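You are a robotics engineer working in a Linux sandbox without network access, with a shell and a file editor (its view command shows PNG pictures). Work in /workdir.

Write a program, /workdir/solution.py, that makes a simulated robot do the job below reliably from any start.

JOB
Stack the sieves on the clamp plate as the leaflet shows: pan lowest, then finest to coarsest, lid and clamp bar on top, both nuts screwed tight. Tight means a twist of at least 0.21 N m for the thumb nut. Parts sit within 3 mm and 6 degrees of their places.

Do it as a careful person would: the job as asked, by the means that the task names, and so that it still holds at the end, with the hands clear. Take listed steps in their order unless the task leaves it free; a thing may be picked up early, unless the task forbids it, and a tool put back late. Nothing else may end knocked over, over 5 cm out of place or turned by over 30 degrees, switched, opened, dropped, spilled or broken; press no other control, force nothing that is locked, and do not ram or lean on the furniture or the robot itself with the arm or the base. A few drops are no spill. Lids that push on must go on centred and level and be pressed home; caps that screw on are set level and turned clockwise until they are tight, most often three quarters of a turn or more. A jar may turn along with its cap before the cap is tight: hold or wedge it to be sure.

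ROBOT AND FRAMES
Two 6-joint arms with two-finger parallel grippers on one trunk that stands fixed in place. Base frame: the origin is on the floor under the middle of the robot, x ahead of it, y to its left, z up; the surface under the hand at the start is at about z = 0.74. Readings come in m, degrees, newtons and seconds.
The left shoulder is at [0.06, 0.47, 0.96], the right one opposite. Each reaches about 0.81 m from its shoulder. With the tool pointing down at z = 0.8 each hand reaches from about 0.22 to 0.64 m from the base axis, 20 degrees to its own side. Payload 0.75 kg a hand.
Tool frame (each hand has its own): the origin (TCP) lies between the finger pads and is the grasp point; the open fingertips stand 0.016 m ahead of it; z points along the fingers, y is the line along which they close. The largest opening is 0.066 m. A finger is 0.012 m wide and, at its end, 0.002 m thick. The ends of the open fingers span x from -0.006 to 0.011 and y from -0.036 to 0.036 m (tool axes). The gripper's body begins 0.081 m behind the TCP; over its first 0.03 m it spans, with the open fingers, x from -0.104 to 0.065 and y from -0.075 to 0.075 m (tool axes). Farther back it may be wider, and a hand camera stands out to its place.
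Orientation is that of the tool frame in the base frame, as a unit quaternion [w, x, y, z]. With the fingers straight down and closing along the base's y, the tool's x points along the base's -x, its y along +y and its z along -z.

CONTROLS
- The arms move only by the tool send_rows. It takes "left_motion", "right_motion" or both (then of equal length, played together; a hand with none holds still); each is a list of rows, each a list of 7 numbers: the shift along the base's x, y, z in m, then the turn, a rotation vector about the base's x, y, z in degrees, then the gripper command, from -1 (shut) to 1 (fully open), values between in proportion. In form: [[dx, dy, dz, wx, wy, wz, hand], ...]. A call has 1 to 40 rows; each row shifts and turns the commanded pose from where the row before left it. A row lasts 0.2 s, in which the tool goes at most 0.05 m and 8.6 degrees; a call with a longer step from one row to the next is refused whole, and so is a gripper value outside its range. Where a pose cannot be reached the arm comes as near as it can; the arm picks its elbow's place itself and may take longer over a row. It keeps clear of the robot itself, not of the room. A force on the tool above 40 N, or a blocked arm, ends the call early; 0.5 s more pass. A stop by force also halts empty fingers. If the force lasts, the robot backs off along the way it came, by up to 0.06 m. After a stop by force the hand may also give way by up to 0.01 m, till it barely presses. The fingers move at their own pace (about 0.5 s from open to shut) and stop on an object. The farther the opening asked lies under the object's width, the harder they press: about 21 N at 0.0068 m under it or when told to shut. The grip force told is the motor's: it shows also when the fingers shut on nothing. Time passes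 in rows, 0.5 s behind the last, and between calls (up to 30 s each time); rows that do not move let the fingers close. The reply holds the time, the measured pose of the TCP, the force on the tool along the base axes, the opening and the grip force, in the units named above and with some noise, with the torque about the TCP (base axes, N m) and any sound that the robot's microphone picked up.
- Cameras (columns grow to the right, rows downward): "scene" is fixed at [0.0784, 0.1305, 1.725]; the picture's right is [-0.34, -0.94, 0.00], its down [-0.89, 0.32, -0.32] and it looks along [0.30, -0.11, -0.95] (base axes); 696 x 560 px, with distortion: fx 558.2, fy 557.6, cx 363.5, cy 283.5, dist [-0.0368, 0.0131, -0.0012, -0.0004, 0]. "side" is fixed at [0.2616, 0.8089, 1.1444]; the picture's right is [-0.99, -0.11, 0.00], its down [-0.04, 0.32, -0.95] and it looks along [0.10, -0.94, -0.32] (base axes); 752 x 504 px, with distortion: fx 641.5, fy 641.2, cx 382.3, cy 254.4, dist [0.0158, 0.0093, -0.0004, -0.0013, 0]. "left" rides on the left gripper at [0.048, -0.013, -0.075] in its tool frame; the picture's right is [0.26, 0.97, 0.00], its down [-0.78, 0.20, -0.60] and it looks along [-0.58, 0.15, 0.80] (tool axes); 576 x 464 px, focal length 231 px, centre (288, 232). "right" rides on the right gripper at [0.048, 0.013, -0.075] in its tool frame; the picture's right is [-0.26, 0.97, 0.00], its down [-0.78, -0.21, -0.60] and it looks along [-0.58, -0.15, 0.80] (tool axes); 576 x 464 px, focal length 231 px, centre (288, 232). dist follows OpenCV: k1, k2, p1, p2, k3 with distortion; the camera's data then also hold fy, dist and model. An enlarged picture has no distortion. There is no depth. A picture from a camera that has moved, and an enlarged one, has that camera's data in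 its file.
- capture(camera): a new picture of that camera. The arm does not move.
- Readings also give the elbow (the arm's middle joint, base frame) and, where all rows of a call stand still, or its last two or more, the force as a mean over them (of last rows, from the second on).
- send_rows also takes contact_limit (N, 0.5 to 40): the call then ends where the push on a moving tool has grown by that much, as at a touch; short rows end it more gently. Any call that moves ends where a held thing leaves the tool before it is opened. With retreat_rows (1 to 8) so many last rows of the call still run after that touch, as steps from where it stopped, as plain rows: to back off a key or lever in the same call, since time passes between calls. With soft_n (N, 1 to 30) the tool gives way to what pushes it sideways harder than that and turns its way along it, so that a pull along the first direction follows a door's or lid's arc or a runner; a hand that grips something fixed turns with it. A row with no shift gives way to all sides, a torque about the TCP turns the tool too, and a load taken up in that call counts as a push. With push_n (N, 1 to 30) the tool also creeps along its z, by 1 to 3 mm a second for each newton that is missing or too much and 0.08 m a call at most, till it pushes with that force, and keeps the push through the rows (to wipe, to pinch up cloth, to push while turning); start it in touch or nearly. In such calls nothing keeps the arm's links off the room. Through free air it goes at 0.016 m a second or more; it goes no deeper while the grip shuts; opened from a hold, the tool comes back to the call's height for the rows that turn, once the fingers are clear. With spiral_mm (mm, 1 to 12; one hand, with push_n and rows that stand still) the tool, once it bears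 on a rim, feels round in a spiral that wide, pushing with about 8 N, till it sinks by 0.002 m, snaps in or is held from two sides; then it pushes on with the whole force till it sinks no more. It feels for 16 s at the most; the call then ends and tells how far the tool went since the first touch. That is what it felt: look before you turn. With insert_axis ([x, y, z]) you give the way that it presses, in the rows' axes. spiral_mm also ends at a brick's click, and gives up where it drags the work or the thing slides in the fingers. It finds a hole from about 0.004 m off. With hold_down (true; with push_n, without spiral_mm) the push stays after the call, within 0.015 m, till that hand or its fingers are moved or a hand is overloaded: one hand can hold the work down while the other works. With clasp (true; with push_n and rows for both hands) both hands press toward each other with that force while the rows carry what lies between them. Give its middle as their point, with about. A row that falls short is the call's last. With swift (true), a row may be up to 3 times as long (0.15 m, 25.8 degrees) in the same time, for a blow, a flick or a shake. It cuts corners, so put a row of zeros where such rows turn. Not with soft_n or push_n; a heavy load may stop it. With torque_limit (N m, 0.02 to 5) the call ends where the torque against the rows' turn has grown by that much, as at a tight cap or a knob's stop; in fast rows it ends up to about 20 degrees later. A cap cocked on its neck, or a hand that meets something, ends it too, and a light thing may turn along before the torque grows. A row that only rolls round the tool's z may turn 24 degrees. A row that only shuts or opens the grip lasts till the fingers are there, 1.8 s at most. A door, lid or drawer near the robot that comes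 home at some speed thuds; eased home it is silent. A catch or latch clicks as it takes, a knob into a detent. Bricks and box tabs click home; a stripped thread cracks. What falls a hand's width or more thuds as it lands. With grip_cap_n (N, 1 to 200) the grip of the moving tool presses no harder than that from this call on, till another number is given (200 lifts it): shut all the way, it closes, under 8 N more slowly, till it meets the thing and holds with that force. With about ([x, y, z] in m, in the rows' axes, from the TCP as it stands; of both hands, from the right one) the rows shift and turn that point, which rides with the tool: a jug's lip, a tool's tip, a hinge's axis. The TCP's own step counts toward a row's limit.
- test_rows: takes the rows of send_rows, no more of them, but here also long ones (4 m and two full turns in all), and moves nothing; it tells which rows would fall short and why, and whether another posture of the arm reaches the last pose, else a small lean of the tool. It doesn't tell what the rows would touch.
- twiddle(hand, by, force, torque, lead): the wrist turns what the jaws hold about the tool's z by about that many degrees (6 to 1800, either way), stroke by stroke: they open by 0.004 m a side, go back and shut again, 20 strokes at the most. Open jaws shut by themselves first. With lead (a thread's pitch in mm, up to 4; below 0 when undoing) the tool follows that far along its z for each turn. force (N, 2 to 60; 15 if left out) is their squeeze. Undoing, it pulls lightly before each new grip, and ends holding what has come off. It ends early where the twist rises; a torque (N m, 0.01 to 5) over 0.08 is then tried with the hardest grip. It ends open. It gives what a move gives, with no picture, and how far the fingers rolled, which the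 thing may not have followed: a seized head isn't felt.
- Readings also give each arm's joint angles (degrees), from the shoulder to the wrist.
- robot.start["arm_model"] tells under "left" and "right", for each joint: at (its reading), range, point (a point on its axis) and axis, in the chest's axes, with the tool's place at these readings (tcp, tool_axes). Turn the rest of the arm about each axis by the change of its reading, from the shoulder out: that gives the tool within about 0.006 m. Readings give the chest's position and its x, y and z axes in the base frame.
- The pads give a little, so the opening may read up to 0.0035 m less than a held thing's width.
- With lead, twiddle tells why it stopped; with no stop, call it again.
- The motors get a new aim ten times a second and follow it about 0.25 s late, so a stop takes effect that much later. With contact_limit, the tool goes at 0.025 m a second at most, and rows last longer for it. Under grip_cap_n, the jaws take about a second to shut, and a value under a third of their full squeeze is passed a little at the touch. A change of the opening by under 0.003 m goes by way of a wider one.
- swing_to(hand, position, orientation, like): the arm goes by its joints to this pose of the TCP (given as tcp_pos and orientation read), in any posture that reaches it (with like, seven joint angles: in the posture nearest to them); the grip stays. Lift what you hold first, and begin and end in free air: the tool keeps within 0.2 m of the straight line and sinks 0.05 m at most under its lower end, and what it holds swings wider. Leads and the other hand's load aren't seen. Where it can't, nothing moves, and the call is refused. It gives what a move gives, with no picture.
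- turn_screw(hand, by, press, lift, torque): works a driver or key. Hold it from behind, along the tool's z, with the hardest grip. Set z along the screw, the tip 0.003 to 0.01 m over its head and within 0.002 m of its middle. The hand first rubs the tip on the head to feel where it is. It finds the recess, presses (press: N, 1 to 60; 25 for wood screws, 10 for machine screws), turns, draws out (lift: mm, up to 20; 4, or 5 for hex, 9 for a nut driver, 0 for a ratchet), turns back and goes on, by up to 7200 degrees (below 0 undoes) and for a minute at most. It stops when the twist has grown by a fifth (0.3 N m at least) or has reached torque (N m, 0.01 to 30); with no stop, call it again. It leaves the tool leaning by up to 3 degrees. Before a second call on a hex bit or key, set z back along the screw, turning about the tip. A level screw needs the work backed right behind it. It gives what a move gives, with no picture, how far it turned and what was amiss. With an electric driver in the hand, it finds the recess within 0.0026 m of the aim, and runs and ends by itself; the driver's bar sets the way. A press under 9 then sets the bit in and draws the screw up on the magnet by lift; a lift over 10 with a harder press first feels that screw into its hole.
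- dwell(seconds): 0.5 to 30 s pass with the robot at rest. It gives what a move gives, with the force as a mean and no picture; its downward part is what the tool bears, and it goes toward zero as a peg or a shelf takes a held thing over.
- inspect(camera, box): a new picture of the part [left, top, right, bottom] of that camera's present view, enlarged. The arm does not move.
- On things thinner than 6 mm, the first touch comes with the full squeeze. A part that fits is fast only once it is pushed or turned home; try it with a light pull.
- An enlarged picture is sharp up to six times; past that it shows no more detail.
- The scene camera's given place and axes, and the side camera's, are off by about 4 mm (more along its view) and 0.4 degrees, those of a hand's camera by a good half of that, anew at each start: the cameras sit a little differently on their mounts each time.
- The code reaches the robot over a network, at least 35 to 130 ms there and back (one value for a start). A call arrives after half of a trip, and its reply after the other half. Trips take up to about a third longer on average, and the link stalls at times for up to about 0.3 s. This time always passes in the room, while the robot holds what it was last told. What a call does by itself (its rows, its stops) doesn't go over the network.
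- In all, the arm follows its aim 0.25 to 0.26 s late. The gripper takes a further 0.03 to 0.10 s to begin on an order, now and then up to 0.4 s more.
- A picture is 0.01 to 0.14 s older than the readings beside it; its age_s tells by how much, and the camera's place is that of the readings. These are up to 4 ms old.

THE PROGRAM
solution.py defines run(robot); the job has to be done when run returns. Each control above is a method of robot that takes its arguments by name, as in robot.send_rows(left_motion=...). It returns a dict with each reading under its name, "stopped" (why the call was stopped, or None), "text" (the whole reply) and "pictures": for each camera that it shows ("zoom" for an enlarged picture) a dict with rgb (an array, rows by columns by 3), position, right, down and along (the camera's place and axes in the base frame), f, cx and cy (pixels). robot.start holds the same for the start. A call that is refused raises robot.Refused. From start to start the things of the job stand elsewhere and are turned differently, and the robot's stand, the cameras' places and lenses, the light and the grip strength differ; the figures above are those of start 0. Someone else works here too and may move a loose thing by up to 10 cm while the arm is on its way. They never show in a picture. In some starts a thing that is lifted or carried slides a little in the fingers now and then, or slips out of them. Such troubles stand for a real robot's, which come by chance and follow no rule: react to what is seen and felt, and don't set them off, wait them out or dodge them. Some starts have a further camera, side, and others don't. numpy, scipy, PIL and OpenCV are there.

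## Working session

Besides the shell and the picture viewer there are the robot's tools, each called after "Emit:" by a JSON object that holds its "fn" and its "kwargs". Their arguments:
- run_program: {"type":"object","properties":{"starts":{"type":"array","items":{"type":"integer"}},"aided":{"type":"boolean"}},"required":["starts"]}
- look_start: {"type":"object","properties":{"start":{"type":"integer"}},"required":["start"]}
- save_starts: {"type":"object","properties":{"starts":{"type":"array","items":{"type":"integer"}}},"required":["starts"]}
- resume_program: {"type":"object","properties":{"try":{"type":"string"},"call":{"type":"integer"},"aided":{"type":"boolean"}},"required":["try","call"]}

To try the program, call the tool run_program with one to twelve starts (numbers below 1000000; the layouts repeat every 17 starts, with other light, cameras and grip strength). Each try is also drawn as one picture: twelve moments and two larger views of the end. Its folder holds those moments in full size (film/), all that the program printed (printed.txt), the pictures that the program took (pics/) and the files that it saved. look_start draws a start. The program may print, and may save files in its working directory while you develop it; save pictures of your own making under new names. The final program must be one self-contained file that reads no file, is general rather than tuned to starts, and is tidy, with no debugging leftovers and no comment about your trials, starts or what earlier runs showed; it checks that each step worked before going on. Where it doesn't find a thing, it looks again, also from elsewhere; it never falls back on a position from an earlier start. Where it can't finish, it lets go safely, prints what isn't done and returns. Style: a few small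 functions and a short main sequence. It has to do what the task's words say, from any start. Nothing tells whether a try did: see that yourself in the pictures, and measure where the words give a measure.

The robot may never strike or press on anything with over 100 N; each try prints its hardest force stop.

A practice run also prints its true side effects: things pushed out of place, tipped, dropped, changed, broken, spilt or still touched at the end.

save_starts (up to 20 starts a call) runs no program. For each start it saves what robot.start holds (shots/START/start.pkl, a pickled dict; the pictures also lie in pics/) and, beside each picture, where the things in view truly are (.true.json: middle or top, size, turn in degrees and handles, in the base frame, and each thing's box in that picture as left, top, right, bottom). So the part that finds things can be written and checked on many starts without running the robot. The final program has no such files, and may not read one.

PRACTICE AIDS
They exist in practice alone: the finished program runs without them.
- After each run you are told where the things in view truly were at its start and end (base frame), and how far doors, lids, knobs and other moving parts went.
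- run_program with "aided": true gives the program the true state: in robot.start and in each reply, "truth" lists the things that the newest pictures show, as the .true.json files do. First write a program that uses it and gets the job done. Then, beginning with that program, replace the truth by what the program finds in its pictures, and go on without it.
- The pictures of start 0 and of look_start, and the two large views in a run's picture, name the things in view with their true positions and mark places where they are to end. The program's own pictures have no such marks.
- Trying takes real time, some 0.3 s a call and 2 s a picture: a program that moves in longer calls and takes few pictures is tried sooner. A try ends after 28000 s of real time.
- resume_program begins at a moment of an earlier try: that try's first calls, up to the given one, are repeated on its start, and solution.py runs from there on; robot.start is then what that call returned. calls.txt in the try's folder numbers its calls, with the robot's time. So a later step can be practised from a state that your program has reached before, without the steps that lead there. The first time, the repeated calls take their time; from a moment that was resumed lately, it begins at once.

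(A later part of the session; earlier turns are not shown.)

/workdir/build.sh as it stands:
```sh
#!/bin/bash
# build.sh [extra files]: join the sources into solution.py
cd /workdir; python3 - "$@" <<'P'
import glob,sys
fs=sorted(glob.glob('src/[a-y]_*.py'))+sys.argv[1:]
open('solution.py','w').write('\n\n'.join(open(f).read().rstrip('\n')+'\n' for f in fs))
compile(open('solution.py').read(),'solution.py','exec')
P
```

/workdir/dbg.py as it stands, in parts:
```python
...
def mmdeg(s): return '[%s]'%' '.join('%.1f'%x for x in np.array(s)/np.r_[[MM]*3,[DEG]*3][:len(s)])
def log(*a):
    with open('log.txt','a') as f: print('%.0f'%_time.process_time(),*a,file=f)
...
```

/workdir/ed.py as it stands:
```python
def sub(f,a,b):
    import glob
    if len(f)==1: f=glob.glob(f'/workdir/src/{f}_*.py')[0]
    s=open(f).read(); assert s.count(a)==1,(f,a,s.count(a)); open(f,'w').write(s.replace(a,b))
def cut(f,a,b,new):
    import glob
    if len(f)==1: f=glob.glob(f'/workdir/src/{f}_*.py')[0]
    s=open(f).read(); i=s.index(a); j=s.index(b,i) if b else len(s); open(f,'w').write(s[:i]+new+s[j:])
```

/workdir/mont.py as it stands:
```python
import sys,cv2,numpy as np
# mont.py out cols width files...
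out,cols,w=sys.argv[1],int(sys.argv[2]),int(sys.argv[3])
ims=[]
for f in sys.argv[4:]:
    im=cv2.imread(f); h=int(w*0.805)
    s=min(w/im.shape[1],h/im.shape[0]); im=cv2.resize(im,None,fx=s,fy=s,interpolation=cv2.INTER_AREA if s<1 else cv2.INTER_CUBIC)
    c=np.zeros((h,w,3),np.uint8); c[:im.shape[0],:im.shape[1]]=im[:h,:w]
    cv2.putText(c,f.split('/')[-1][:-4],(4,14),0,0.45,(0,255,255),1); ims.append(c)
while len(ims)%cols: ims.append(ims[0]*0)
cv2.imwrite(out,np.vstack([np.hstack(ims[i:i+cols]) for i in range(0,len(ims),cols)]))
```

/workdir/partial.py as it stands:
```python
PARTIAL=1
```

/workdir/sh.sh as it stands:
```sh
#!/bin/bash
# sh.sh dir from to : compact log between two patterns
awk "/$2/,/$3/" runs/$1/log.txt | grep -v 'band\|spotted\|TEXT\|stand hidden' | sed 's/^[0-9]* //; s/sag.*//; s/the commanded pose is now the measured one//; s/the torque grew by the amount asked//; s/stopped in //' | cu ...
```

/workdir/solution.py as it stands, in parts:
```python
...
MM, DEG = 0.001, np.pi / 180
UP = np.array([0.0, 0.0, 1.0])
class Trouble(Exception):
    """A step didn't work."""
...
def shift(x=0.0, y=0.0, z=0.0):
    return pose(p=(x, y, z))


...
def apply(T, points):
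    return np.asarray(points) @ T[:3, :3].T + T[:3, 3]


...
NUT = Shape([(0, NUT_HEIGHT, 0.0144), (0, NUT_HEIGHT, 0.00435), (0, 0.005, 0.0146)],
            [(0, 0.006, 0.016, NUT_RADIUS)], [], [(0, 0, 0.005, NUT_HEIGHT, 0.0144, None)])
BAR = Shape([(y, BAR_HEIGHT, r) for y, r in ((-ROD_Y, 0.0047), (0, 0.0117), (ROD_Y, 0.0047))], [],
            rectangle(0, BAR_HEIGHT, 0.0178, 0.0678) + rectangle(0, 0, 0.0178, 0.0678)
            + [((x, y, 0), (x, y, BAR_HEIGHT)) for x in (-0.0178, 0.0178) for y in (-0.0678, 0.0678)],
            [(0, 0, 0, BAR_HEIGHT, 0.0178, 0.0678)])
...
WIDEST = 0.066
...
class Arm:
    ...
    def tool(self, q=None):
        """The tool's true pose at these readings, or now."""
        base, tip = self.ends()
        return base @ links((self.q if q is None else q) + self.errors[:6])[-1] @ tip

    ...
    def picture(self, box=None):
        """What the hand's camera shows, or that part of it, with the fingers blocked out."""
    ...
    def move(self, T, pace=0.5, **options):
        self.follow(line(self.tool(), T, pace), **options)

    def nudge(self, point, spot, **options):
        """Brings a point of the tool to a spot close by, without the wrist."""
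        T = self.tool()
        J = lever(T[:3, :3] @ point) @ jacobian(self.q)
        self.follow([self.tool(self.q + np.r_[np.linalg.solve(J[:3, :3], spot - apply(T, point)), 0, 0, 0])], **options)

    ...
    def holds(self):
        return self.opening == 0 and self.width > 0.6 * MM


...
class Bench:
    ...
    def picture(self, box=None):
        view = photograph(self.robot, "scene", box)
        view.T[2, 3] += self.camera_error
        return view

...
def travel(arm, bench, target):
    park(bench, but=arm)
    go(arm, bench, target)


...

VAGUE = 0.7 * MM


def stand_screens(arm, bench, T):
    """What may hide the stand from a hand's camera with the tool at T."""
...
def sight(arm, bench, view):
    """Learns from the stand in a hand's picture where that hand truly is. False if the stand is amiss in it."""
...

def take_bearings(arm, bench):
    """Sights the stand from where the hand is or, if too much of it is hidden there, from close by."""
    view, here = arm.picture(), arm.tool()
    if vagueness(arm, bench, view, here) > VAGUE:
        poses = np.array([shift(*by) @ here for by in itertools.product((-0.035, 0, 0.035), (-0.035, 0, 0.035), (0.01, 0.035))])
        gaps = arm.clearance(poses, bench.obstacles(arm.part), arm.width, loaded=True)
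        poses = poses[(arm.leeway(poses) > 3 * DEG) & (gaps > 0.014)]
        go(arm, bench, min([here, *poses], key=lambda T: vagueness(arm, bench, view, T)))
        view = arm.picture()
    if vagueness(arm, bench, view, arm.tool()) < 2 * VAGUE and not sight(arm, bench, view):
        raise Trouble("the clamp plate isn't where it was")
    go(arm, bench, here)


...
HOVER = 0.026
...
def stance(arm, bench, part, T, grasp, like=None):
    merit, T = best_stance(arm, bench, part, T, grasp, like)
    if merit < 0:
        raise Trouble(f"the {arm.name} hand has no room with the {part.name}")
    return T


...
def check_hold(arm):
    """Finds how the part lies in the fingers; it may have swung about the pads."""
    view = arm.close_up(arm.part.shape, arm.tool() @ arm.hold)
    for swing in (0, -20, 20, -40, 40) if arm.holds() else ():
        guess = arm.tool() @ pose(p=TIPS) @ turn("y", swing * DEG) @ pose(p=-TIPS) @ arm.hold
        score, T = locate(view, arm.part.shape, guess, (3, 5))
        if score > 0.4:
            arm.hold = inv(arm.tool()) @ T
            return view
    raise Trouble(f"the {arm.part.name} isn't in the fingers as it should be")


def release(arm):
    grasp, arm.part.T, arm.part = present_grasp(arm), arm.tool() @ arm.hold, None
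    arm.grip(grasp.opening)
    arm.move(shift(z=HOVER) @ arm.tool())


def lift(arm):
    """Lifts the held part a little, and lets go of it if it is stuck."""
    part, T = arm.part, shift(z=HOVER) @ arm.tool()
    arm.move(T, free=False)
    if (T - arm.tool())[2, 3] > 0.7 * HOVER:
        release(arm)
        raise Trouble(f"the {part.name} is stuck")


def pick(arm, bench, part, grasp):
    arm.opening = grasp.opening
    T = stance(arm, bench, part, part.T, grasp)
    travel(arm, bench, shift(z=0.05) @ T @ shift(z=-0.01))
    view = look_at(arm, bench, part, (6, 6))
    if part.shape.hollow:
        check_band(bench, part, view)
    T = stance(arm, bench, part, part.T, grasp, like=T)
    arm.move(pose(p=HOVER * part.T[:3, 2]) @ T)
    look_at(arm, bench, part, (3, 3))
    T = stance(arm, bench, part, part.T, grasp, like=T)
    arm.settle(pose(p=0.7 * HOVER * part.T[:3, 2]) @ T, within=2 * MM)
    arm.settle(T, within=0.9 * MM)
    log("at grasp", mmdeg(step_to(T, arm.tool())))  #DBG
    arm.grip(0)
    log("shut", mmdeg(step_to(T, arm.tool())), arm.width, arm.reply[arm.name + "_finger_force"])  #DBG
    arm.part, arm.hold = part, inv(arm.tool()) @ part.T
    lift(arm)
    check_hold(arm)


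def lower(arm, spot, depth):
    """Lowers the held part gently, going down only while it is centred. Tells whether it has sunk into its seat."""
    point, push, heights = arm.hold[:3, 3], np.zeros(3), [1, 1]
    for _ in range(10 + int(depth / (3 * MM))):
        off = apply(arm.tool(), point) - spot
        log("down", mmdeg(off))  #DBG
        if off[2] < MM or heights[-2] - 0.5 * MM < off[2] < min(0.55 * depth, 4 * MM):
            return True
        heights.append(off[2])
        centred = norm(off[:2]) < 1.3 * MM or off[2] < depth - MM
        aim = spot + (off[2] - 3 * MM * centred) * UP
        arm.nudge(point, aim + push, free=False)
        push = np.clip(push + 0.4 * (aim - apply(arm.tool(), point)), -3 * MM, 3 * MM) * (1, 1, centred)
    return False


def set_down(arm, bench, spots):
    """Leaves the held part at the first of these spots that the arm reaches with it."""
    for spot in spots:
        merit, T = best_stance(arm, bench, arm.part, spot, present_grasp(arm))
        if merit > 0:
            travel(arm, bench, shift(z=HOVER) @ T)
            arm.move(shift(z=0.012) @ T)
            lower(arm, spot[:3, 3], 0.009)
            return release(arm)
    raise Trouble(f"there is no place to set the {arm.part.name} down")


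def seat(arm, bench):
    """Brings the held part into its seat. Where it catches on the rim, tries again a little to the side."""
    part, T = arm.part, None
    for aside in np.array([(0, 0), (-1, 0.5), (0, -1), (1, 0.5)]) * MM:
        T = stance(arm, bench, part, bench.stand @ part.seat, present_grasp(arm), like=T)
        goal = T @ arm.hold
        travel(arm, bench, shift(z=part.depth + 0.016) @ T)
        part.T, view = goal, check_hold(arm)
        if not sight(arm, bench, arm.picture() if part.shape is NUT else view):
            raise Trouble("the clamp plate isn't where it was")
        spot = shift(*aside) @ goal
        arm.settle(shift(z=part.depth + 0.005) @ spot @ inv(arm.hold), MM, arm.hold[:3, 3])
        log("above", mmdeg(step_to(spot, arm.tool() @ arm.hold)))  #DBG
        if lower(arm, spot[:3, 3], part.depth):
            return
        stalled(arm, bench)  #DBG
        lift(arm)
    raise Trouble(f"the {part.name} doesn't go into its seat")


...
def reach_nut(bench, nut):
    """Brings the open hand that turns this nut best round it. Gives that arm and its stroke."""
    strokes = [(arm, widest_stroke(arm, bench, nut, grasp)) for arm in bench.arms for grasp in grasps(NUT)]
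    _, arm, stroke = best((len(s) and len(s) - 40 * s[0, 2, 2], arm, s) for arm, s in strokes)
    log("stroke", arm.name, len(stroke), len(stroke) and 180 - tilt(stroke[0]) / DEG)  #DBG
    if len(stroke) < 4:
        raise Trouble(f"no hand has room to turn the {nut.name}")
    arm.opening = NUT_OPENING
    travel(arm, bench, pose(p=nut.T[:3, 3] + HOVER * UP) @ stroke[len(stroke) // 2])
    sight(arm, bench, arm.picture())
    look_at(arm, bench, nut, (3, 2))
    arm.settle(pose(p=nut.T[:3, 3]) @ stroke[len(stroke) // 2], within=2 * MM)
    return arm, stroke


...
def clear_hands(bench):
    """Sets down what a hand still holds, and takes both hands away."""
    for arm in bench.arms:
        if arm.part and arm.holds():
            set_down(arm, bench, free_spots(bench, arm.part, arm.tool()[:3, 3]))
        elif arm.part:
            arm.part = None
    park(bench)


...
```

```bash
cd /workdir && python3 - <<'E'
from ed import *
sub('g','''VAGUE = 0.7 * MM


''','')
sub('g','here) > VAGUE:','here) > 1.1 * MM:')
sub('g','arm.tool()) < 2 * VAGUE and','arm.tool()) < 1.6 * MM and')
sub('g','itertools.product((-0.035, 0, 0.035), (-0.035, 0, 0.035), (0.01, 0.035))','itertools.product((-0.03, 0, 0.03), (-0.03, 0, 0.03), (0.005, 0.03))')
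sub('h','''    pick(arm, bench, part, grasp)
    return arm
''','''    if part.shape is BAR:  # Once it is held, the bar hides the rods.
        arm.opening = WIDEST
        travel(arm, bench, shift(z=part.depth + 0.016) @ stance(arm, bench, part, goal, grasp))
        take_bearings(arm, bench)
    pick(arm, bench, part, grasp)
    return arm
''')
sub('h','''        part.T, view = goal, check_hold(arm)
        if not sight(arm, bench, arm.picture() if part.shape is NUT else view):
            raise Trouble("the clamp plate isn't where it was")
''','''        part.T = goal
        if part.shape is not BAR:
            take_bearings(arm, bench)
        check_hold(arm)
''')
sub('h','''            arm.hold = inv(arm.tool()) @ T
            return view
''','''            arm.hold = inv(arm.tool()) @ T
            return
''')
sub('h','np.array([(0, 0), (-1, 0.5), (0, -1), (1, 0.5)]) * MM','np.array([(0, 0), (0, -1.4), (0, 1.4), (-1.4, 0), (1.4, 0)]) * MM')
cut('h','def lift(','def pick','''def lift(arm):
    """Lifts the held part a little, and lets go of it if it is stuck."""
    part, T = arm.part, shift(z=HOVER) @ arm.tool()
    with contextlib.suppress(Trouble):
        arm.move(T, free=False)
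    if arm.holds() and (T - arm.tool())[2, 3] > 0.7 * HOVER:
        release(arm)
        raise Trouble(f"the {part.name} is stuck")


''')
cut('h','def lower(','def set_down','''def lower(arm, spot, depth):
    """Lowers the held part gently, going down only while it is centred. Tells whether it has sunk into its seat."""
    point, push, heights = arm.hold[:3, 3], np.zeros(3), [np.inf] * 4
    for _ in range(18 + int(depth / (3 * MM))):
        off = apply(arm.tool(), point) - spot
        log("down", mmdeg(off))  #DBG
        if off[2] < MM or heights[-2] - 0.5 * MM < off[2] < min(0.55 * depth, 4 * MM):
            return True
        if np.ptp(heights[-4:] + [off[2]]) < 0.7 * MM:
            break
        heights.append(off[2])
        centred = norm(off[:2]) < 1.3 * MM or off[2] < depth - MM
        aim = spot + (off[2] - 3 * MM * centred) * UP
        arm.nudge(point, aim + push, free=False)
        push = np.clip(push + 0.4 * (aim - apply(arm.tool(), point)), -3 * MM, 3 * MM) * (1, 1, centred)
    return False


''')
sub('j','''        if arm.part and arm.holds():
''','''        if arm.part and arm.holds():
            lift(arm)
''')
sub('i','    sight(arm, bench, arm.picture())\n','    take_bearings(arm, bench)\n')
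E
./build.sh dbg.py partial.py; grep -n "def seat" -A22 solution.py
```

```text
1142:def seat(arm, bench):
1143-    """Brings the held part into its seat. Where it catches on the rim, tries again a little to the side."""
1144-    part, T = arm.part, None
1145-    for aside in np.array([(0, 0), (0, -1.4), (0, 1.4), (-1.4, 0), (1.4, 0)]) * MM:
1146-        T = stance(arm, bench, part, bench.stand @ part.seat, present_grasp(arm), like=T)
1147-        goal = T @ arm.hold
1148-        travel(arm, bench, shift(z=part.depth + 0.016) @ T)
1149-        part.T = goal
1150-        if part.shape is not BAR:
1151-            take_bearings(arm, bench)
1152-        check_hold(arm)
1153-        spot = shift(*aside) @ goal
1154-        arm.settle(shift(z=part.depth + 0.005) @ spot @ inv(arm.hold), MM, arm.hold[:3, 3])
1155-        log("above", mmdeg(step_to(spot, arm.tool() @ arm.hold)))  #DBG
1156-        if lower(arm, spot[:3, 3], part.depth):
1157-            return
1158-        stalled(arm, bench)  #DBG
1159-        lift(arm)
1160-    raise Trouble(f"the {part.name} doesn't go into its seat")
1161-
1162-
1163-def fetch(bench, part):
1164-    """Picks the part up so that it can be seated; if no hand can do both, one brings it nearer first."""
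```

Emit:
{"fn": "run_program", "kwargs": {"starts": [20,38,24,25,31,40,18,32,63,26,27,28], "aided": true}}

```text
start 20: the program ran to its end; ended at 839 s after 453 calls; force stops 0; side effects: none; picture: runs/039_start20/film.png
truly, at the start (base frame, m): sieve pan middle [0.507, 0.222, 0.766], turned 80.0 degrees; finest sieve middle [0.514, -0.271, 0.766], turned -49.0 degrees; fine sieve middle [0.578, -0.146, 0.766], turned -76.0 degrees; medium sieve middle [0.395, 0.293, 0.766], turned -54.0 degrees; coarse sieve middle [0.369, -0.317, 0.764], turned -174.0 degrees; coarsest sieve middle [0.626, 0.146, 0.766], turned 25.0 degrees; sieve lid middle [0.623, 0.3, 0.764], turned 108.0 degrees; clamp bar middle [0.412, 0.005, 0.763], turned -90.0 degrees; thumb nut middle [0.35, -0.111, 0.75], turned 174.0 degrees; thumb nut middle [0.345, 0.002, 0.748], turned 96.0 degrees; sieve clamp plate middle [0.537, 0.005, 0.851], turned -90.0 degrees; sieve kit board middle [0.507, 0.005, 0.749], turned -90.0 degrees
truly, at the end (base frame, m): sieve pan middle [0.537, 0.005, 0.785], turned -174.0 degrees; finest sieve middle [0.537, 0.005, 0.811], turned 55.0 degrees; fine sieve middle [0.537, 0.005, 0.837], turned -54.0 degrees; medium sieve middle [0.537, 0.005, 0.863], turned -171.0 degrees; coarse sieve middle [0.537, 0.006, 0.889], turned -25.0 degrees; coarsest sieve middle [0.537, 0.006, 0.915], turned 21.0 degrees; sieve lid middle [0.536, 0.006, 0.939], turned 104.0 degrees; clamp bar middle [0.537, 0.005, 0.938], turned -90.0 degrees; thumb nut middle [0.537, -0.049, 0.957], turned -72.0 degrees; thumb nut middle [0.537, 0.059, 0.957], turned -49.0 degrees

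start 38: the program ran to its end; ended at 1033 s after 658 calls; force stops 0; side effects: none; picture: runs/039_start38/film.png
truly, at the start (base frame, m): sieve pan middle [0.422, 0.145, 0.766], turned -90.0 degrees; finest sieve middle [0.537, -0.245, 0.766], turned -90.0 degrees; fine sieve middle [0.354, -0.271, 0.765], turned 36.0 degrees; medium sieve middle [0.335, 0.269, 0.762], turned -151.0 degrees; coarse sieve middle [0.621, -0.14, 0.766], turned -105.0 degrees; coarsest sieve middle [0.557, 0.184, 0.766], turned -175.0 degrees; sieve lid middle [0.596, 0.312, 0.764], turned 97.0 degrees; clamp bar middle [0.412, 0.005, 0.763], turned -90.0 degrees; thumb nut middle [0.494, -0.334, 0.748], turned 12.0 degrees; thumb nut middle [0.332, -0.112, 0.748], turned -178.0 degrees; sieve clamp plate middle [0.537, 0.005, 0.851], turned -90.0 degrees; sieve kit board middle [0.507, 0.005, 0.749], turned -90.0 degrees
truly, at the end (base frame, m): sieve pan middle [0.536, 0.006, 0.785], turned -168.0 degrees; finest sieve middle [0.536, 0.005, 0.811], turned -9.0 degrees; fine sieve middle [0.536, 0.005, 0.837], turned 4.0 degrees; medium sieve middle [0.537, 0.005, 0.863], turned 145.0 degrees; coarse sieve middle [0.537, 0.004, 0.889], turned -95.0 degrees; coarsest sieve middle [0.536, 0.004, 0.915], turned 136.0 degrees; sieve lid middle [0.536, 0.004, 0.939], turned 39.0 degrees; clamp bar middle [0.547, 0.006, 0.949], turned -81.0 degrees; thumb nut middle [0.494, -0.334, 0.748], turned 12.0 degrees; thumb nut middle [0.332, -0.112, 0.748], turned -178.0 degrees
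Setback: the coarsest sieve doesn't sit properly
Setback: the left arm fell short
Setback: the left arm fell short
Setback: no hand can bring the clamp bar to its seat
Not done: putting on the clamp bar, putting on the left nut, putting on the right nut, tightening the left nut, tightening the right nut

start 24: the program ran to its end; ended at 894 s after 515 calls; force stops 0; side effects: none; picture: runs/039_start24/film.png
truly, at the start (base frame, m): sieve pan middle [0.343, 0.21, 0.763], turned 134.0 degrees; finest sieve middle [0.504, -0.352, 0.756], turned -165.0 degrees; fine sieve middle [0.422, -0.135, 0.766], turned -90.0 degrees; medium sieve middle [0.437, 0.337, 0.762], turned 118.0 degrees; coarse sieve middle [0.614, -0.295, 0.766], turned 163.0 degrees; coarsest sieve middle [0.612, 0.217, 0.766], turned 176.0 degrees; sieve lid middle [0.557, 0.325, 0.762], turned -90.0 degrees; clamp bar middle [0.412, 0.005, 0.763], turned -90.0 degrees; thumb nut middle [0.412, -0.251, 0.758], turned 8.0 degrees; thumb nut middle [0.312, -0.142, 0.748], turned -64.0 degrees; sieve clamp plate middle [0.537, 0.005, 0.851], turned -90.0 degrees; sieve kit board middle [0.507, 0.005, 0.749], turned -90.0 degrees
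truly, at the end (base frame, m): sieve pan middle [0.537, 0.005, 0.785], turned 135.0 degrees; finest sieve middle [0.536, 0.005, 0.811], turned -45.0 degrees; fine sieve middle [0.536, 0.005, 0.837], turned -8.0 degrees; medium sieve middle [0.535, 0.005, 0.863], turned -32.0 degrees; coarse sieve middle [0.536, 0.005, 0.889], turned -147.0 degrees; coarsest sieve middle [0.536, 0.005, 0.915], turned 143.0 degrees; sieve lid middle [0.536, 0.006, 0.939], turned 160.0 degrees; clamp bar middle [0.537, 0.006, 0.938], turned -89.0 degrees; thumb nut middle [0.537, 0.059, 0.957], turned 5.0 degrees; thumb nut middle [0.537, -0.049, 0.957], turned -88.0 degrees

start 25: the program ran to its end; ended at 859 s after 480 calls; force stops 0; side effects: none; picture: runs/039_start25/film.png
truly, at the start (base frame, m): sieve pan middle [0.375, 0.146, 0.766], turned 142.0 degrees; finest sieve middle [0.555, -0.334, 0.762], turned -147.0 degrees; fine sieve middle [0.346, -0.269, 0.763], turned -7.0 degrees; medium sieve middle [0.417, 0.269, 0.766], turned 83.0 degrees; coarse sieve middle [0.367, -0.157, 0.766], turned -26.0 degrees; coarsest sieve middle [0.558, 0.199, 0.766], turned -179.0 degrees; sieve lid middle [0.542, 0.31, 0.764], turned -124.0 degrees; clamp bar middle [0.412, 0.005, 0.763], turned -90.0 degrees; thumb nut middle [0.608, -0.245, 0.758], turned -111.0 degrees; thumb nut middle [0.539, -0.134, 0.758], turned 135.0 degrees; sieve clamp plate middle [0.537, 0.005, 0.851], turned -90.0 degrees; sieve kit board middle [0.507, 0.005, 0.749], turned -90.0 degrees
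truly, at the end (base frame, m): sieve pan middle [0.537, 0.005, 0.785], turned 56.0 degrees; finest sieve middle [0.537, 0.005, 0.811], turned -33.0 degrees; fine sieve middle [0.536, 0.005, 0.837], turned -16.0 degrees; medium sieve middle [0.536, 0.005, 0.863], turned -40.0 degrees; coarse sieve middle [0.537, 0.005, 0.889], turned 91.0 degrees; coarsest sieve middle [0.537, 0.005, 0.915], turned 139.0 degrees; sieve lid middle [0.537, 0.005, 0.939], turned 122.0 degrees; clamp bar middle [0.537, 0.005, 0.938], turned -89.0 degrees; thumb nut middle [0.537, -0.049, 0.957], turned 101.0 degrees; thumb nut middle [0.537, 0.059, 0.957], turned -8.0 degrees

start 31: the program ran to its end; ended at 745 s after 435 calls; force stops 0; side effects: none; picture: runs/039_start31/film.png
truly, at the start (base frame, m): sieve pan middle [0.461, -0.152, 0.766], turned -61.0 degrees; finest sieve middle [0.621, -0.229, 0.766], turned -10.0 degrees; fine sieve middle [0.449, -0.361, 0.756], turned -130.0 degrees; medium sieve middle [0.453, 0.259, 0.766], turned -176.0 degrees; coarse sieve middle [0.336, -0.129, 0.762], turned 113.0 degrees; coarsest sieve middle [0.437, 0.151, 0.766], turned 169.0 degrees; sieve lid middle [0.555, 0.255, 0.764], turned -94.0 degrees; clamp bar middle [0.412, 0.005, 0.763], turned -90.0 degrees; thumb nut middle [0.598, -0.122, 0.758], turned 140.0 degrees; thumb nut middle [0.537, -0.337, 0.748], turned -97.0 degrees; sieve kit board middle [0.507, 0.005, 0.749], turned -90.0 degrees; sieve clamp plate middle [0.537, 0.005, 0.851], turned -90.0 degrees
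truly, at the end (base frame, m): sieve pan middle [0.537, 0.006, 0.785], turned 11.0 degrees; finest sieve middle [0.537, 0.005, 0.811], turned 21.0 degrees; fine sieve middle [0.538, 0.005, 0.837], turned -9.0 degrees; medium sieve middle [0.537, 0.005, 0.863], turned 80.0 degrees; coarse sieve middle [0.538, 0.005, 0.889], turned 156.0 degrees; coarsest sieve middle [0.538, 0.005, 0.915], turned -112.0 degrees; sieve lid middle [0.538, 0.005, 0.939], turned -85.0 degrees; clamp bar middle [0.537, 0.004, 0.938], turned -90.0 degrees; thumb nut middle [0.537, 0.059, 0.957], turned 8.0 degrees; thumb nut middle [0.537, -0.049, 0.957], turned 124.0 degrees

start 40: the program ran to its end; ended at 930 s after 558 calls; force stops 0; side effects: none; picture: runs/039_start40/film.png
truly, at the start (base frame, m): sieve pan middle [0.377, 0.098, 0.766], turned 137.0 degrees; finest sieve middle [0.572, -0.386, 0.761], turned -127.0 degrees; fine sieve middle [0.393, -0.233, 0.766], turned 42.0 degrees; medium sieve middle [0.365, 0.28, 0.763], turned 163.0 degrees; coarse sieve middle [0.526, -0.231, 0.766], turned 92.0 degrees; coarsest sieve middle [0.552, 0.126, 0.766], turned -73.0 degrees; sieve lid middle [0.499, 0.239, 0.764], turned -178.0 degrees; clamp bar middle [0.412, -0.045, 0.763], turned -90.0 degrees; thumb nut middle [0.431, -0.324, 0.758], turned 31.0 degrees; thumb nut middle [0.365, -0.35, 0.758], turned 22.0 degrees; sieve kit board middle [0.507, -0.045, 0.749], turned -90.0 degrees; sieve clamp plate middle [0.537, -0.045, 0.851], turned -90.0 degrees
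truly, at the end (base frame, m): sieve pan middle [0.537, -0.046, 0.785], turned 118.0 degrees; finest sieve middle [0.538, -0.046, 0.811], turned -25.0 degrees; fine sieve middle [0.538, -0.046, 0.837], turned -59.0 degrees; medium sieve middle [0.539, -0.045, 0.863], turned 52.0 degrees; coarse sieve middle [0.539, -0.045, 0.889], turned 133.0 degrees; coarsest sieve middle [0.539, -0.045, 0.915], turned -138.0 degrees; sieve lid middle [0.54, -0.045, 0.939], turned -108.0 degrees; clamp bar middle [0.537, -0.046, 0.938], turned -89.0 degrees; thumb nut middle [0.537, 0.009, 0.958], turned -116.0 degrees; thumb nut middle [0.537, -0.099, 0.957], turned 129.0 degrees
Setback: the coarsest sieve doesn't sit properly
Setback: something is in the left hand's way

start 18: the program ran to its end; ended at 778 s after 442 calls; force stops 0; side effects: none; picture: runs/039_start18/film.png
truly, at the start (base frame, m): sieve pan middle [0.413, 0.101, 0.766], turned -26.0 degrees; finest sieve middle [0.553, -0.327, 0.766], turned -142.0 degrees; fine sieve middle [0.391, -0.194, 0.766], turned 78.0 degrees; medium sieve middle [0.294, 0.087, 0.763], turned 73.0 degrees; coarse sieve middle [0.519, -0.209, 0.766], turned 57.0 degrees; coarsest sieve middle [0.542, 0.091, 0.766], turned 17.0 degrees; sieve lid middle [0.507, 0.247, 0.764], turned 17.0 degrees; clamp bar middle [0.362, -0.045, 0.763], turned -90.0 degrees; thumb nut middle [0.3, -0.22, 0.75], turned 153.0 degrees; thumb nut middle [0.406, -0.38, 0.748], turned 46.0 degrees; sieve clamp plate middle [0.487, -0.045, 0.851], turned -90.0 degrees; sieve kit board middle [0.457, -0.045, 0.749], turned -90.0 degrees; sieve leaflet middle [0.745, 0.034, 0.873], turned -82.0 degrees
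truly, at the end (base frame, m): sieve pan middle [0.486, -0.044, 0.785], turned -85.0 degrees; finest sieve middle [0.486, -0.045, 0.811], turned -61.0 degrees; fine sieve middle [0.487, -0.045, 0.837], turned 134.0 degrees; medium sieve middle [0.487, -0.045, 0.863], turned -14.0 degrees; coarse sieve middle [0.488, -0.045, 0.889], turned 77.0 degrees; coarsest sieve middle [0.488, -0.045, 0.915], turned -18.0 degrees; sieve lid middle [0.489, -0.045, 0.939], turned 91.0 degrees; clamp bar middle [0.486, -0.045, 0.938], turned -89.0 degrees; thumb nut middle [0.486, 0.009, 0.957], turned -75.0 degrees; thumb nut middle [0.487, -0.099, 0.957], turned -168.0 degrees

start 32: the program ran to its end; ended at 259 s after 127 calls; force stops 0; side effects: none; picture: runs/039_start32/film.png
truly, at the start (base frame, m): sieve pan middle [0.291, 0.161, 0.762], turned 90.0 degrees; finest sieve middle [0.529, -0.311, 0.765], turned 32.0 degrees; fine sieve middle [0.372, -0.135, 0.766], turned -90.0 degrees; medium sieve middle [0.415, 0.277, 0.766], turned -150.0 degrees; coarse sieve middle [0.329, -0.341, 0.758], turned 98.0 degrees; coarsest sieve middle [0.436, 0.158, 0.766], turned -90.0 degrees; sieve lid middle [0.539, 0.267, 0.764], turned -35.0 degrees; clamp bar middle [0.362, 0.005, 0.763], turned -90.0 degrees; thumb nut middle [0.276, -0.005, 0.748], turned 3.0 degrees; thumb nut middle [0.427, -0.333, 0.748], turned 78.0 degrees; sieve clamp plate middle [0.487, 0.005, 0.851], turned -90.0 degrees; sieve kit board middle [0.457, 0.005, 0.749], turned -90.0 degrees
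truly, at the end (base frame, m): sieve pan middle [0.276, 0.167, 0.758], turned 100.0 degrees; finest sieve middle [0.529, -0.311, 0.765], turned 32.0 degrees; fine sieve middle [0.372, -0.135, 0.766], turned -90.0 degrees; medium sieve middle [0.415, 0.277, 0.766], turned -150.0 degrees; coarse sieve middle [0.329, -0.341, 0.758], turned 98.0 degrees; coarsest sieve middle [0.436, 0.158, 0.766], turned -90.0 degrees; sieve lid middle [0.539, 0.267, 0.764], turned -35.0 degrees; clamp bar middle [0.362, 0.005, 0.763], turned -90.0 degrees; thumb nut middle [0.276, -0.005, 0.748], turned 3.0 degrees; thumb nut middle [0.427, -0.333, 0.748], turned 78.0 degrees
Setback: the pan isn't in the fingers as it should be
Setback: stopped in row 1 (right hand): the held thing left the tool; the commanded pose is now the measured one
Setback: the pan isn't in the fingers as it should be
Not done: putting on the pan, putting on the finest sieve, putting on the fine sieve, putting on the medium sieve, putting on the coarse sieve, putting on the coarsest sieve, putting on the lid, putting on the clamp bar, putting on the left nut, putting on the right nut, tightening the left nut, tightening the right nut
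Setback: stopped in row 1 (right hand): the held thing left the tool; the commanded pose is now the measured one

start 63: the program ran to its end; ended at 791 s after 453 calls; force stops 0; side effects: none; picture: runs/039_start63/film.png
truly, at the start (base frame, m): sieve pan middle [0.343, -0.004, 0.763], turned 141.0 degrees; finest sieve middle [0.543, -0.423, 0.766], turned 101.0 degrees; fine sieve middle [0.343, -0.373, 0.763], turned -14.0 degrees; medium sieve middle [0.409, 0.134, 0.766], turned -100.0 degrees; coarse sieve middle [0.632, -0.289, 0.766], turned -174.0 degrees; coarsest sieve middle [0.584, 0.042, 0.766], turned 106.0 degrees; sieve lid middle [0.581, 0.146, 0.764], turned 171.0 degrees; clamp bar middle [0.412, -0.145, 0.763], turned -90.0 degrees; thumb nut middle [0.325, -0.208, 0.748], turned -76.0 degrees; thumb nut middle [0.457, -0.481, 0.748], turned 164.0 degrees; sieve kit board middle [0.507, -0.145, 0.749], turned -90.0 degrees; sieve clamp plate middle [0.537, -0.145, 0.851], turned -90.0 degrees
truly, at the end (base frame, m): sieve pan middle [0.537, -0.145, 0.785], turned -25.0 degrees; finest sieve middle [0.537, -0.144, 0.811], turned -27.0 degrees; fine sieve middle [0.537, -0.145, 0.837], turned 40.0 degrees; medium sieve middle [0.538, -0.145, 0.863], turned -172.0 degrees; coarse sieve middle [0.538, -0.145, 0.889], turned -164.0 degrees; coarsest sieve middle [0.538, -0.145, 0.915], turned 126.0 degrees; sieve lid middle [0.539, -0.145, 0.939], turned 132.0 degrees; clamp bar middle [0.536, -0.145, 0.938], turned -90.0 degrees; thumb nut middle [0.537, -0.091, 0.957], turned -159.0 degrees; thumb nut middle [0.537, -0.199, 0.957], turned 38.0 degrees
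Setback: the coarsest sieve isn't where it was

start 26: the program ran to its end; ended at 889 s after 490 calls; force stops 0; side effects: none; picture: runs/039_start26/film.png
truly, at the start (base frame, m): sieve pan middle [0.403, 0.1, 0.766], turned -18.0 degrees; finest sieve middle [0.496, -0.386, 0.761], turned -43.0 degrees; fine sieve middle [0.366, -0.345, 0.766], turned -16.0 degrees; medium sieve middle [0.333, 0.225, 0.766], turned -18.0 degrees; coarse sieve middle [0.451, -0.221, 0.766], turned -114.0 degrees; coarsest sieve middle [0.522, 0.112, 0.766], turned 142.0 degrees; sieve lid middle [0.516, 0.234, 0.764], turned 73.0 degrees; clamp bar middle [0.362, -0.045, 0.763], turned -90.0 degrees; thumb nut middle [0.303, -0.075, 0.753], turned 114.0 degrees; thumb nut middle [0.572, -0.268, 0.758], turned 91.0 degrees; sieve clamp plate middle [0.487, -0.045, 0.851], turned -90.0 degrees; sieve kit board middle [0.457, -0.045, 0.749], turned -90.0 degrees
truly, at the end (base frame, m): sieve pan middle [0.486, -0.044, 0.785], turned -85.0 degrees; finest sieve middle [0.487, -0.044, 0.811], turned 75.0 degrees; fine sieve middle [0.487, -0.044, 0.837], turned -165.0 degrees; medium sieve middle [0.488, -0.043, 0.863], turned 82.0 degrees; coarse sieve middle [0.488, -0.043, 0.889], turned -98.0 degrees; coarsest sieve middle [0.487, -0.044, 0.915], turned 155.0 degrees; sieve lid middle [0.487, -0.044, 0.939], turned 138.0 degrees; clamp bar middle [0.485, -0.043, 0.938], turned -89.0 degrees; thumb nut middle [0.487, -0.098, 0.957], turned 156.0 degrees; thumb nut middle [0.484, 0.01, 0.957], turned -23.0 degrees
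Setback: the finest sieve doesn't sit properly

start 27: the program ran to its end; ended at 839 s after 453 calls; force stops 0; side effects: none; picture: runs/039_start27/film.png
truly, at the start (base frame, m): sieve pan middle [0.4, 0.091, 0.766], turned -14.0 degrees; finest sieve middle [0.537, -0.32, 0.766], turned -135.0 degrees; fine sieve middle [0.303, -0.18, 0.764], turned 28.0 degrees; medium sieve middle [0.331, 0.201, 0.766], turned -113.0 degrees; coarse sieve middle [0.54, -0.192, 0.766], turned 28.0 degrees; coarsest sieve middle [0.52, 0.171, 0.766], turned -135.0 degrees; sieve lid middle [0.546, 0.286, 0.76], turned 169.0 degrees; clamp bar middle [0.362, -0.045, 0.763], turned -90.0 degrees; thumb nut middle [0.301, -0.281, 0.751], turned 114.0 degrees; thumb nut middle [0.37, -0.353, 0.758], turned -4.0 degrees; sieve clamp plate middle [0.487, -0.045, 0.851], turned -90.0 degrees; sieve kit board middle [0.457, -0.045, 0.749], turned -90.0 degrees
truly, at the end (base frame, m): sieve pan middle [0.487, -0.045, 0.785], turned -31.0 degrees; finest sieve middle [0.487, -0.044, 0.811], turned 120.0 degrees; fine sieve middle [0.487, -0.045, 0.837], turned -169.0 degrees; medium sieve middle [0.487, -0.045, 0.863], turned 146.0 degrees; coarse sieve middle [0.488, -0.045, 0.889], turned 53.0 degrees; coarsest sieve middle [0.488, -0.045, 0.915], turned -124.0 degrees; sieve lid middle [0.487, -0.045, 0.939], turned 34.0 degrees; clamp bar middle [0.488, -0.044, 0.938], turned -90.0 degrees; thumb nut middle [0.487, -0.099, 0.957], turned 155.0 degrees; thumb nut middle [0.487, 0.009, 0.957], turned 164.0 degrees

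start 28: the program ran to its end; ended at 815 s after 448 calls; force stops 0; side effects: none; picture: runs/039_start28/film.png
truly, at the start (base frame, m): sieve pan middle [0.319, 0.093, 0.766], turned -145.0 degrees; finest sieve middle [0.509, -0.323, 0.766], turned -118.0 degrees; fine sieve middle [0.321, -0.183, 0.766], turned 89.0 degrees; medium sieve middle [0.332, 0.204, 0.766], turned 1.0 degrees; coarse sieve middle [0.583, -0.215, 0.766], turned 2.0 degrees; coarsest sieve middle [0.554, 0.096, 0.766], turned 28.0 degrees; sieve lid middle [0.484, 0.301, 0.756], turned -172.0 degrees; clamp bar middle [0.362, -0.045, 0.763], turned -90.0 degrees; thumb nut middle [0.323, -0.367, 0.75], turned -155.0 degrees; thumb nut middle [0.412, -0.209, 0.758], turned -20.0 degrees; sieve clamp plate middle [0.487, -0.045, 0.851], turned -90.0 degrees; sieve kit board middle [0.457, -0.045, 0.749], turned -90.0 degrees
truly, at the end (base frame, m): sieve pan middle [0.486, -0.045, 0.785], turned 81.0 degrees; finest sieve middle [0.485, -0.045, 0.811], turned -61.0 degrees; fine sieve middle [0.485, -0.044, 0.837], turned 164.0 degrees; medium sieve middle [0.485, -0.043, 0.863], turned -108.0 degrees; coarse sieve middle [0.485, -0.043, 0.889], turned 22.0 degrees; coarsest sieve middle [0.485, -0.044, 0.915], turned 38.0 degrees; sieve lid middle [0.485, -0.045, 0.939], turned 42.0 degrees; clamp bar middle [0.487, -0.045, 0.938], turned -89.0 degrees; thumb nut middle [0.487, -0.099, 0.957], turned 156.0 degrees; thumb nut middle [0.486, 0.009, 0.957], turned -27.0 degrees
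```

```bash
cd /workdir; for d in runs/039*; do echo $d $(head -1 $d/log.txt | awk '{print $NF}') $(tail -1 $d/log.txt | awk '{print $NF}') stalls $(grep -c stalled $d/log.txt); done; ./sh.sh 039_start32 'putting on the pan' 'end t=' 80
```

```text
runs/039_start18 19:52:12 20:10:33 stalls 0
runs/039_start20 19:52:49 20:12:08 stalls 0
runs/039_start24 19:52:46 20:14:05 stalls 2
runs/039_start25 19:52:52 20:12:19 stalls 0
runs/039_start26 19:51:37 20:12:33 stalls 0
runs/039_start27 19:52:09 20:11:18 stalls 0
runs/039_start28 19:52:11 20:11:47 stalls 0
runs/039_start31 19:52:52 20:10:24 stalls 0
runs/039_start32 19:51:34 19:57:58 stalls 0
runs/039_start38 19:52:14 20:20:10 stalls 7
runs/039_start40 19:51:36 20:13:34 stalls 1
runs/039_start63 19:51:33 20:10:25 stalls 0
##### state63.pkl putting on the pan t= None 19:55:11;== pan 1.74 right 45
d043 0.61 [0.9 -3.2 6.4 0.6 -0.1 0.1] ERR sieve  [-4.9 4.3 0.1] tilt 10.5/11
d044 0.59 [-0.3 -0.1 0.2 -0.5 0.2 -0.1] ERR sieve  [-5.2 4.3 0.3] tilt 10.3/11;at grasp [-0.3 -0.6 -1.1 -0.1 0.0 0.1];shut [-0.4 -0.9 -1.0 -0.1 -0.1 0.5] 0.0032 33.1;TROUBLE the pan isn't in the fingers as it should be attempt>put_on>place>fetch>pick>check_hold;HALT row 1 (right hand): the held thing left the tool;  [63.0, 53.6, 0.0, 63.5, 46.1, 42.6, -93.1] [-5.3, -11.5, 2.0];TROUBLE row 1 (right hand): the held thing left the tool;  attempt>clear_hands>park>go>follow>send>halt
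d045 0.78 [-0.0 0.1 -0.2 0.2 0.3 -0.0];stand moved 0.127602948773665
d046 0.78 [-0.9 1.1 -1.6 -0.0 -0.1 -0.0] ERR fine s [-6.7 3.9 -1.6] tilt 0.1/0
d047 0.76 [-1.5 2.4 -0.7 -0.0 0.3 0.0] ERR coarse [-4.0 4.0 -0.7] tilt 0.3/0
d048 0.78 [-0.4 2.6 0.2 -0.2 0.4 -0.0] ERR medium [-3.0 4.3 0.2] tilt 0.4/0
d049 0.46 [4.4 -5.9 -4.1 -3.6 -2.8 0.0] ERR finest [-5.0 -5.3 -9.5] tilt 4.6/17
d050 0.70 [0.8 -0.1 3.3 4.1 0.6 0.1] ERR finest [-7.7 2.0 -1.9] tilt 17.1/17
d051 0.25 [2.1 2.3 -0.7 0.5 -0.9 0.0] ERR sieve  [-3.9 -5.4 1.3] tilt 1.0/0
d052 0.22 [-0.2 -0.9 0.2 0.3 -0.3 -0.0] ERR sieve  [-6.0 -8.5 2.2] tilt 0.5/0
d053 0.76 [0.6 -0.7 0.2 -0.1 0.3 -0.0] ERR sieve  [-2.9 3.0 0.2] tilt 0.3/0
d054 0.73 [-0.0 0.8 3.2 2.6 0.6 0.0] ERR coarse [-8.0 4.1 1.2] tilt 2.7/3
d055 0.73 [-0.1 -6.4 2.4 -10.3 0.8 0.1] ERR coarse [-8.0 4.1 1.2] tilt 2.8/3
d056 0.52 [2.9 0.0 2.2 0.6 -8.0 0.0] ERR sieve  [-4.2 5.9 -4.0] tilt 8.1/10
d057 0.58 [-4.8 1.2 -1.0 0.4 3.5 0.1] ERR sieve  [-5.1 7.1 -6.4] tilt 9.5/10
d058 0.75 [-0.3 -0.0 -0.2 0.2 -0.1 -0.5] ERR clamp  [-5.1 4.2 -0.2] tilt 0.2/0
d059 0.88 [0.2 0.1 0.0 -0.2 1.5 -0.0] ERR thumb  [-5.7 4.7 0.5] tilt 1.5/0
d060 0.82 [-3.4 0.4 0.0 1.2 14.0 0.2] ERR thumb  [-5.1 4.7 1.2] tilt 2.2/0
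d061 0.72 [-6.1 0.4 -0.5 1.8 25.2 0.8] ERR thumb  [-4.3 4.6 2.5] tilt 6.9/0
d062 0.27 [-1.3 0.4 -0.7 0.6 5.2 0.5] ERR thumb  [-0.7 4.8 3.1] tilt 41.8/0
d063 0.57 [-0.2 -1.7 -0.8 -3.3 -0.9 -0.0] ERR thumb  [-8.0 2.8 -0.4] tilt 3.5/0
d064 0.56 [-1.3 -4.1 -1.6 -11.7 2.5 0.7] ERR thumb  [-8.5 3.9 -0.4] tilt 4.9/0
d065 0.43 [-1.0 -5.6 0.0 -19.2 1.6 0.8] ERR thumb  [-8.2 5.5 2.9] tilt 12.9/0
d066 0.31 [0.0 -5.6 1.1 -1.6 -0.6 -0.7] ERR thumb  [-7.6 4.7 4.5] tilt 45.4/0;== pan 1.68 right 50
d067 0.58 [0.6 -3.0 6.1 0.7 -0.2 0.1] ERR sieve  [-4.5 3.9 -0.2] tilt 9.7/10
d068 0.55 [0.5 0.6 -0.5 -0.1 -0.1 -0.0] ERR sieve  [-4.1 4.5 -0.7] tilt 9.8/10;at grasp [-0.2 -1.0 0.2 1.3 -0.5 0.3];shut [-0.3 -1.4 -0.3 1.1 -0.5 0.4] 0.0037 33.2;TROUBLE the pan isn't in the fingers as it should be attempt>put_on>place>fetch>pick>check_hold;HALT row 1 (right hand): the held thing left the tool;  [62.1, 54.1, 0.0, 66.8, 58.7, 41.8, -105.2] [-3.5, -6.9, 0.7];TROUBLE row 1 (right hand): the held thing left the tool;  attempt>clear_hands>park>go>follow>send>halt
d069 0.79 [-0.0 0.1 -0.2 0.2 0.3 -0.0];stand moved 0.10931577692511332
d070 0.78 [-0.9 1.1 -1.6 -0.0 -0.1 -0.0] ERR fine s [-6.6 3.9 -1.6] tilt 0.1/0
d071 0.76 [-1.5 2.4 -0.8 -0.1 0.4 -0.0] ERR coarse [-3.9 4.0 -0.8] tilt 0.4/0
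d072 0.78 [-0.4 2.6 0.2 -0.2 0.4 -0.0] ERR medium [-3.0 4.3 0.2] tilt 0.4/0
d073 0.66 [-0.0 1.5 0.4 0.5 -3.0 -0.0] ERR sieve  [-4.4 5.4 -1.6] tilt 3.1/3
d074 0.66 [-7.1 1.5 -0.1 0.7 9.9 0.1] ERR sieve  [-4.4 5.2 -1.3] tilt 3.1/3
d075 0.47 [5.4 -6.1 -5.9 -3.8 -4.5 0.0] ERR finest [-4.5 -5.5 -11.4] tilt 5.9/17
d076 0.69 [0.8 -0.1 3.4 4.2 0.5 0.1] ERR finest [-7.7 1.9 -1.9] tilt 17.2/17
d077 0.25 [2.1 2.4 -0.7 0.6 -0.9 0.0] ERR sieve  [-3.9 -5.4 1.3] tilt 1.0/0
d078 0.23 [0.6 -1.1 0.3 0.7 -1.6 -0.0] ERR sieve  [-5.6 -8.9 2.3] tilt 1.7/0
d079 0.78 [0.7 -0.4 -0.5 0.6 0.3 0.0] ERR sieve  [-2.9 3.1 -0.5] tilt 0.7/0
d080 0.73 [-0.0 0.8 3.2 2.6 0.6 0.0] ERR coarse [-8.0 4.1 1.2] tilt 2.7/3
d081 0.73 [-0.1 -6.4 2.4 -10.3 0.8 0.2] ERR coarse [-8.0 4.1 1.2] tilt 2.7/3
d082 0.74 [-0.4 -0.0 -0.3 0.2 -0.1 -0.5] ERR clamp  [-5.1 4.2 -0.3] tilt 0.2/0
d083 0.87 [0.1 0.1 -0.0 -0.2 1.7 0.0] ERR thumb  [-5.8 4.7 0.5] tilt 1.7/0
d084 0.83 [-3.5 0.4 -0.3 1.1 14.2 0.2] ERR thumb  [-5.2 4.8 0.8] tilt 2.0/0
d085 0.71 [-5.9 0.2 -0.2 1.5 24.7 0.6] ERR thumb  [-4.1 4.4 2.8] tilt 7.4/0
d086 0.27 [-1.4 0.6 -0.8 0.8 4.6 0.8] ERR thumb  [-0.9 4.9 2.9] tilt 42.4/0
d087 0.57 [-0.1 -0.7 -1.1 -0.0 -1.6 0.0] ERR thumb  [-7.9 3.3 -0.6] tilt 1.6/0
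d088 0.56 [-0.6 -5.1 -2.0 -14.8 0.4 0.0] ERR thumb  [-8.1 3.4 -0.8] tilt 1.2/0
d089 0.42 [-0.7 -5.6 0.3 -19.3 0.8 0.3] ERR thumb  [-8.1 5.5 3.2] tilt 12.7/0
d090 0.32 [-1.2 -6.1 -0.2 -2.8 2.7 2.8] ERR thumb  [-8.1 4.4 3.3] tilt 44.3/0
##### state123.pkl end t= None 19:57:58;
```

```bash
cd /workdir && R=runs/039_start32; ls $R/pics | sed -n '60,130p' | grep png | tr '\n' ' '; sed -n 63,82p $R/calls.txt; grep -A12 '== pan' $R/log.txt | grep TEXT | cut -c1-300
```

```text
059_right.png 062_right.png 065_right.png 068_right.png 071_right.png 074_right.png 076_right.png 079_right.png 081_right.png 085_right.png 089_right.png 091_right.png 100_right.png 106_scene.png 107_zoom.png 108_scene.png 109_zoom.png 110_zoom.png 111_zoom.png 112_zoom.png 113_zoom.png 114_zoom.png 115_zoom.png 116_zoom.png 118_zoom.png 119_zoom.png 123_right.png 125_right.png 134_right.png 140_scene.png 141_zoom.png 142_scene.png 143_zoom.png 144_zoom.png 145_zoom.png 146_zoom.png 63 163.2 s capture
64 169.7 s send_rows
65 170.9 s send_rows
66 171.0 s capture
67 173.2 s send_rows
68 173.2 s capture
69 174.9 s send_rows
70 176.3 s send_rows
71 177.6 s send_rows
72 178.8 s send_rows
73 180.0 s send_rows
74 181.2 s send_rows
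75 182.9 s send_rows
76 183.0 s capture
77 184.0 s send_rows
78 186.2 s send_rows
79 193.0 s send_rows
80 194.2 s send_rows
81 194.3 s capture
82 194.6 s inspect
39 TEXT 77 ['stopped in row 1 (right hand): the held thing left the tool; the commanded pose is now the measured one']
56 TEXT 107 ['stopped in row 1 (right hand): the held thing left the tool; the commanded pose is now the measured one']
```

```bash
cd /workdir && R=runs/039_start32; python3 mont.py v/m.png 3 600 $R/d044.jpg $R/pics/100_right.png $R/pics/134_right.png; sed -n 40,54p $R/trace.txt | cut -c1-200; wc -l $R/trace.txt
```

```text
r -16.89 -25.84 118.75 0.50 87.48 -19.28 | -1.77 1.19 2.15 0.18 -2.68 -1.30 | 0.49 -0.32 -0.09 -0.13 0.37 0.46 | -0.96 1.78 1.72 | 1.18 -4.19 -9.09 0.81 0.11 -0.38
r 61.92 51.28 65.56 53.82 44.30 -98.17 | 78.32 77.44 -53.09 53.45 -43.55 -79.35 | 0.03 1.30 1.36 3.16 -1.60 -3.20 | -2.30 -1.55 -16.99 | 1.50 -4.79 -9.66 0.85 0.11 -0.40
r 61.92 51.28 65.56 53.82 44.30 -98.17 | -0.03 -1.30 -1.36 -3.16 1.60 3.20 | -0.11 0.11 0.18 0.38 -0.44 -0.57 | 1.70 -0.15 -1.59 | 3.56 -3.40 5.62 0.50 -0.42 -0.01
r 62.63 53.83 66.20 57.39 41.72 -102.48 | 1.01 2.31 0.58 3.21 -2.31 -3.53 | 0.06 -0.60 0.64 0.02 -0.05 -0.22 | -1.25 -1.09 2.71 | 2.88 -3.34 6.26 0.42 -0.34 0.07
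r 62.53 55.07 65.39 57.64 41.53 -102.98 | 0.02 1.73 -1.46 0.02 -0.14 0.09 | -0.07 0.10 0.24 0.46 -0.08 -0.41 | 0.01 -0.80 -1.83 | 3.43 -2.86 5.06 0.39 -0.28 -0.01
r 62.26 57.56 64.13 58.86 41.07 -104.78 | -0.21 2.40 -1.49 0.76 -0.38 -1.39 | -0.10 -0.41 0.84 0.90 -0.64 -1.01 | 1.20 -0.87 0.86 | 3.43 -2.66 5.52 0.39 -0.32 0.01
r 62.29 57.34 64.79 59.76 40.43 -105.78 | 0.14 0.18 -0.18 0.00 0.00 -0.00 | -0.18 -0.13 0.53 0.92 0.01 -1.39 | 0.38 -1.38 -0.30 | 3.07 -2.40 5.26 0.27 -0.26 0.12
r 62.19 57.37 65.00 60.68 40.45 -107.18 | 0.08 0.15 -0.32 -0.00 0.00 0.00 | -0.09 -0.16 0.46 0.56 -0.01 -0.82 | -0.15 -1.10 -0.05 | 2.98 -2.05 5.34 0.17 -0.25 0.05
r 62.14 57.37 65.15 61.24 40.44 -108.00 | 0.03 0.17 -0.31 -0.00 0.00 0.00 | -0.02 -0.22 0.43 0.32 -0.15 -0.44 | -0.17 -0.75 0.38 | 3.02 -1.78 5.35 0.12 -0.24 0.01
r 62.13 54.05 66.23 58.69 41.61 -104.88 | -0.00 -3.13 0.76 -2.38 1.20 3.14 | -0.00 0.09 0.11 0.20 0.10 -0.33 | -0.76 -0.56 -1.33 | 3.06 -1.59 5.25 0.10 -0.23 0.01
r 58.72 42.82 85.54 65.99 40.78 -117.28 | -3.32 -11.28 18.74 7.21 -1.07 -12.02 | -0.06 -0.79 0.04 -0.79 0.08 0.91 | 1.34 -0.11 6.33 | 3.06 -1.59 5.25 0.10 -0.23 0.01
r -16.89 -25.84 118.75 0.50 87.48 -19.28 | -75.54 -67.87 33.17 -64.71 46.63 97.09 | 2.71 -0.20 -2.07 -0.95 1.39 1.90 | 4.24 6.28 11.62 | 1.85 -1.49 -0.44 0.06 -0.00 0.14
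r -16.89 -25.84 118.75 0.50 87.48 -19.28 | -2.71 0.20 2.07 0.95 -1.39 -1.90 | 0.01 -0.12 -0.55 -0.13 0.63 -0.25 | -0.46 -0.32 3.32 | -1.97 -7.15 -10.90 1.09 0.53 -0.62
52 runs/039_start32/trace.txt
```

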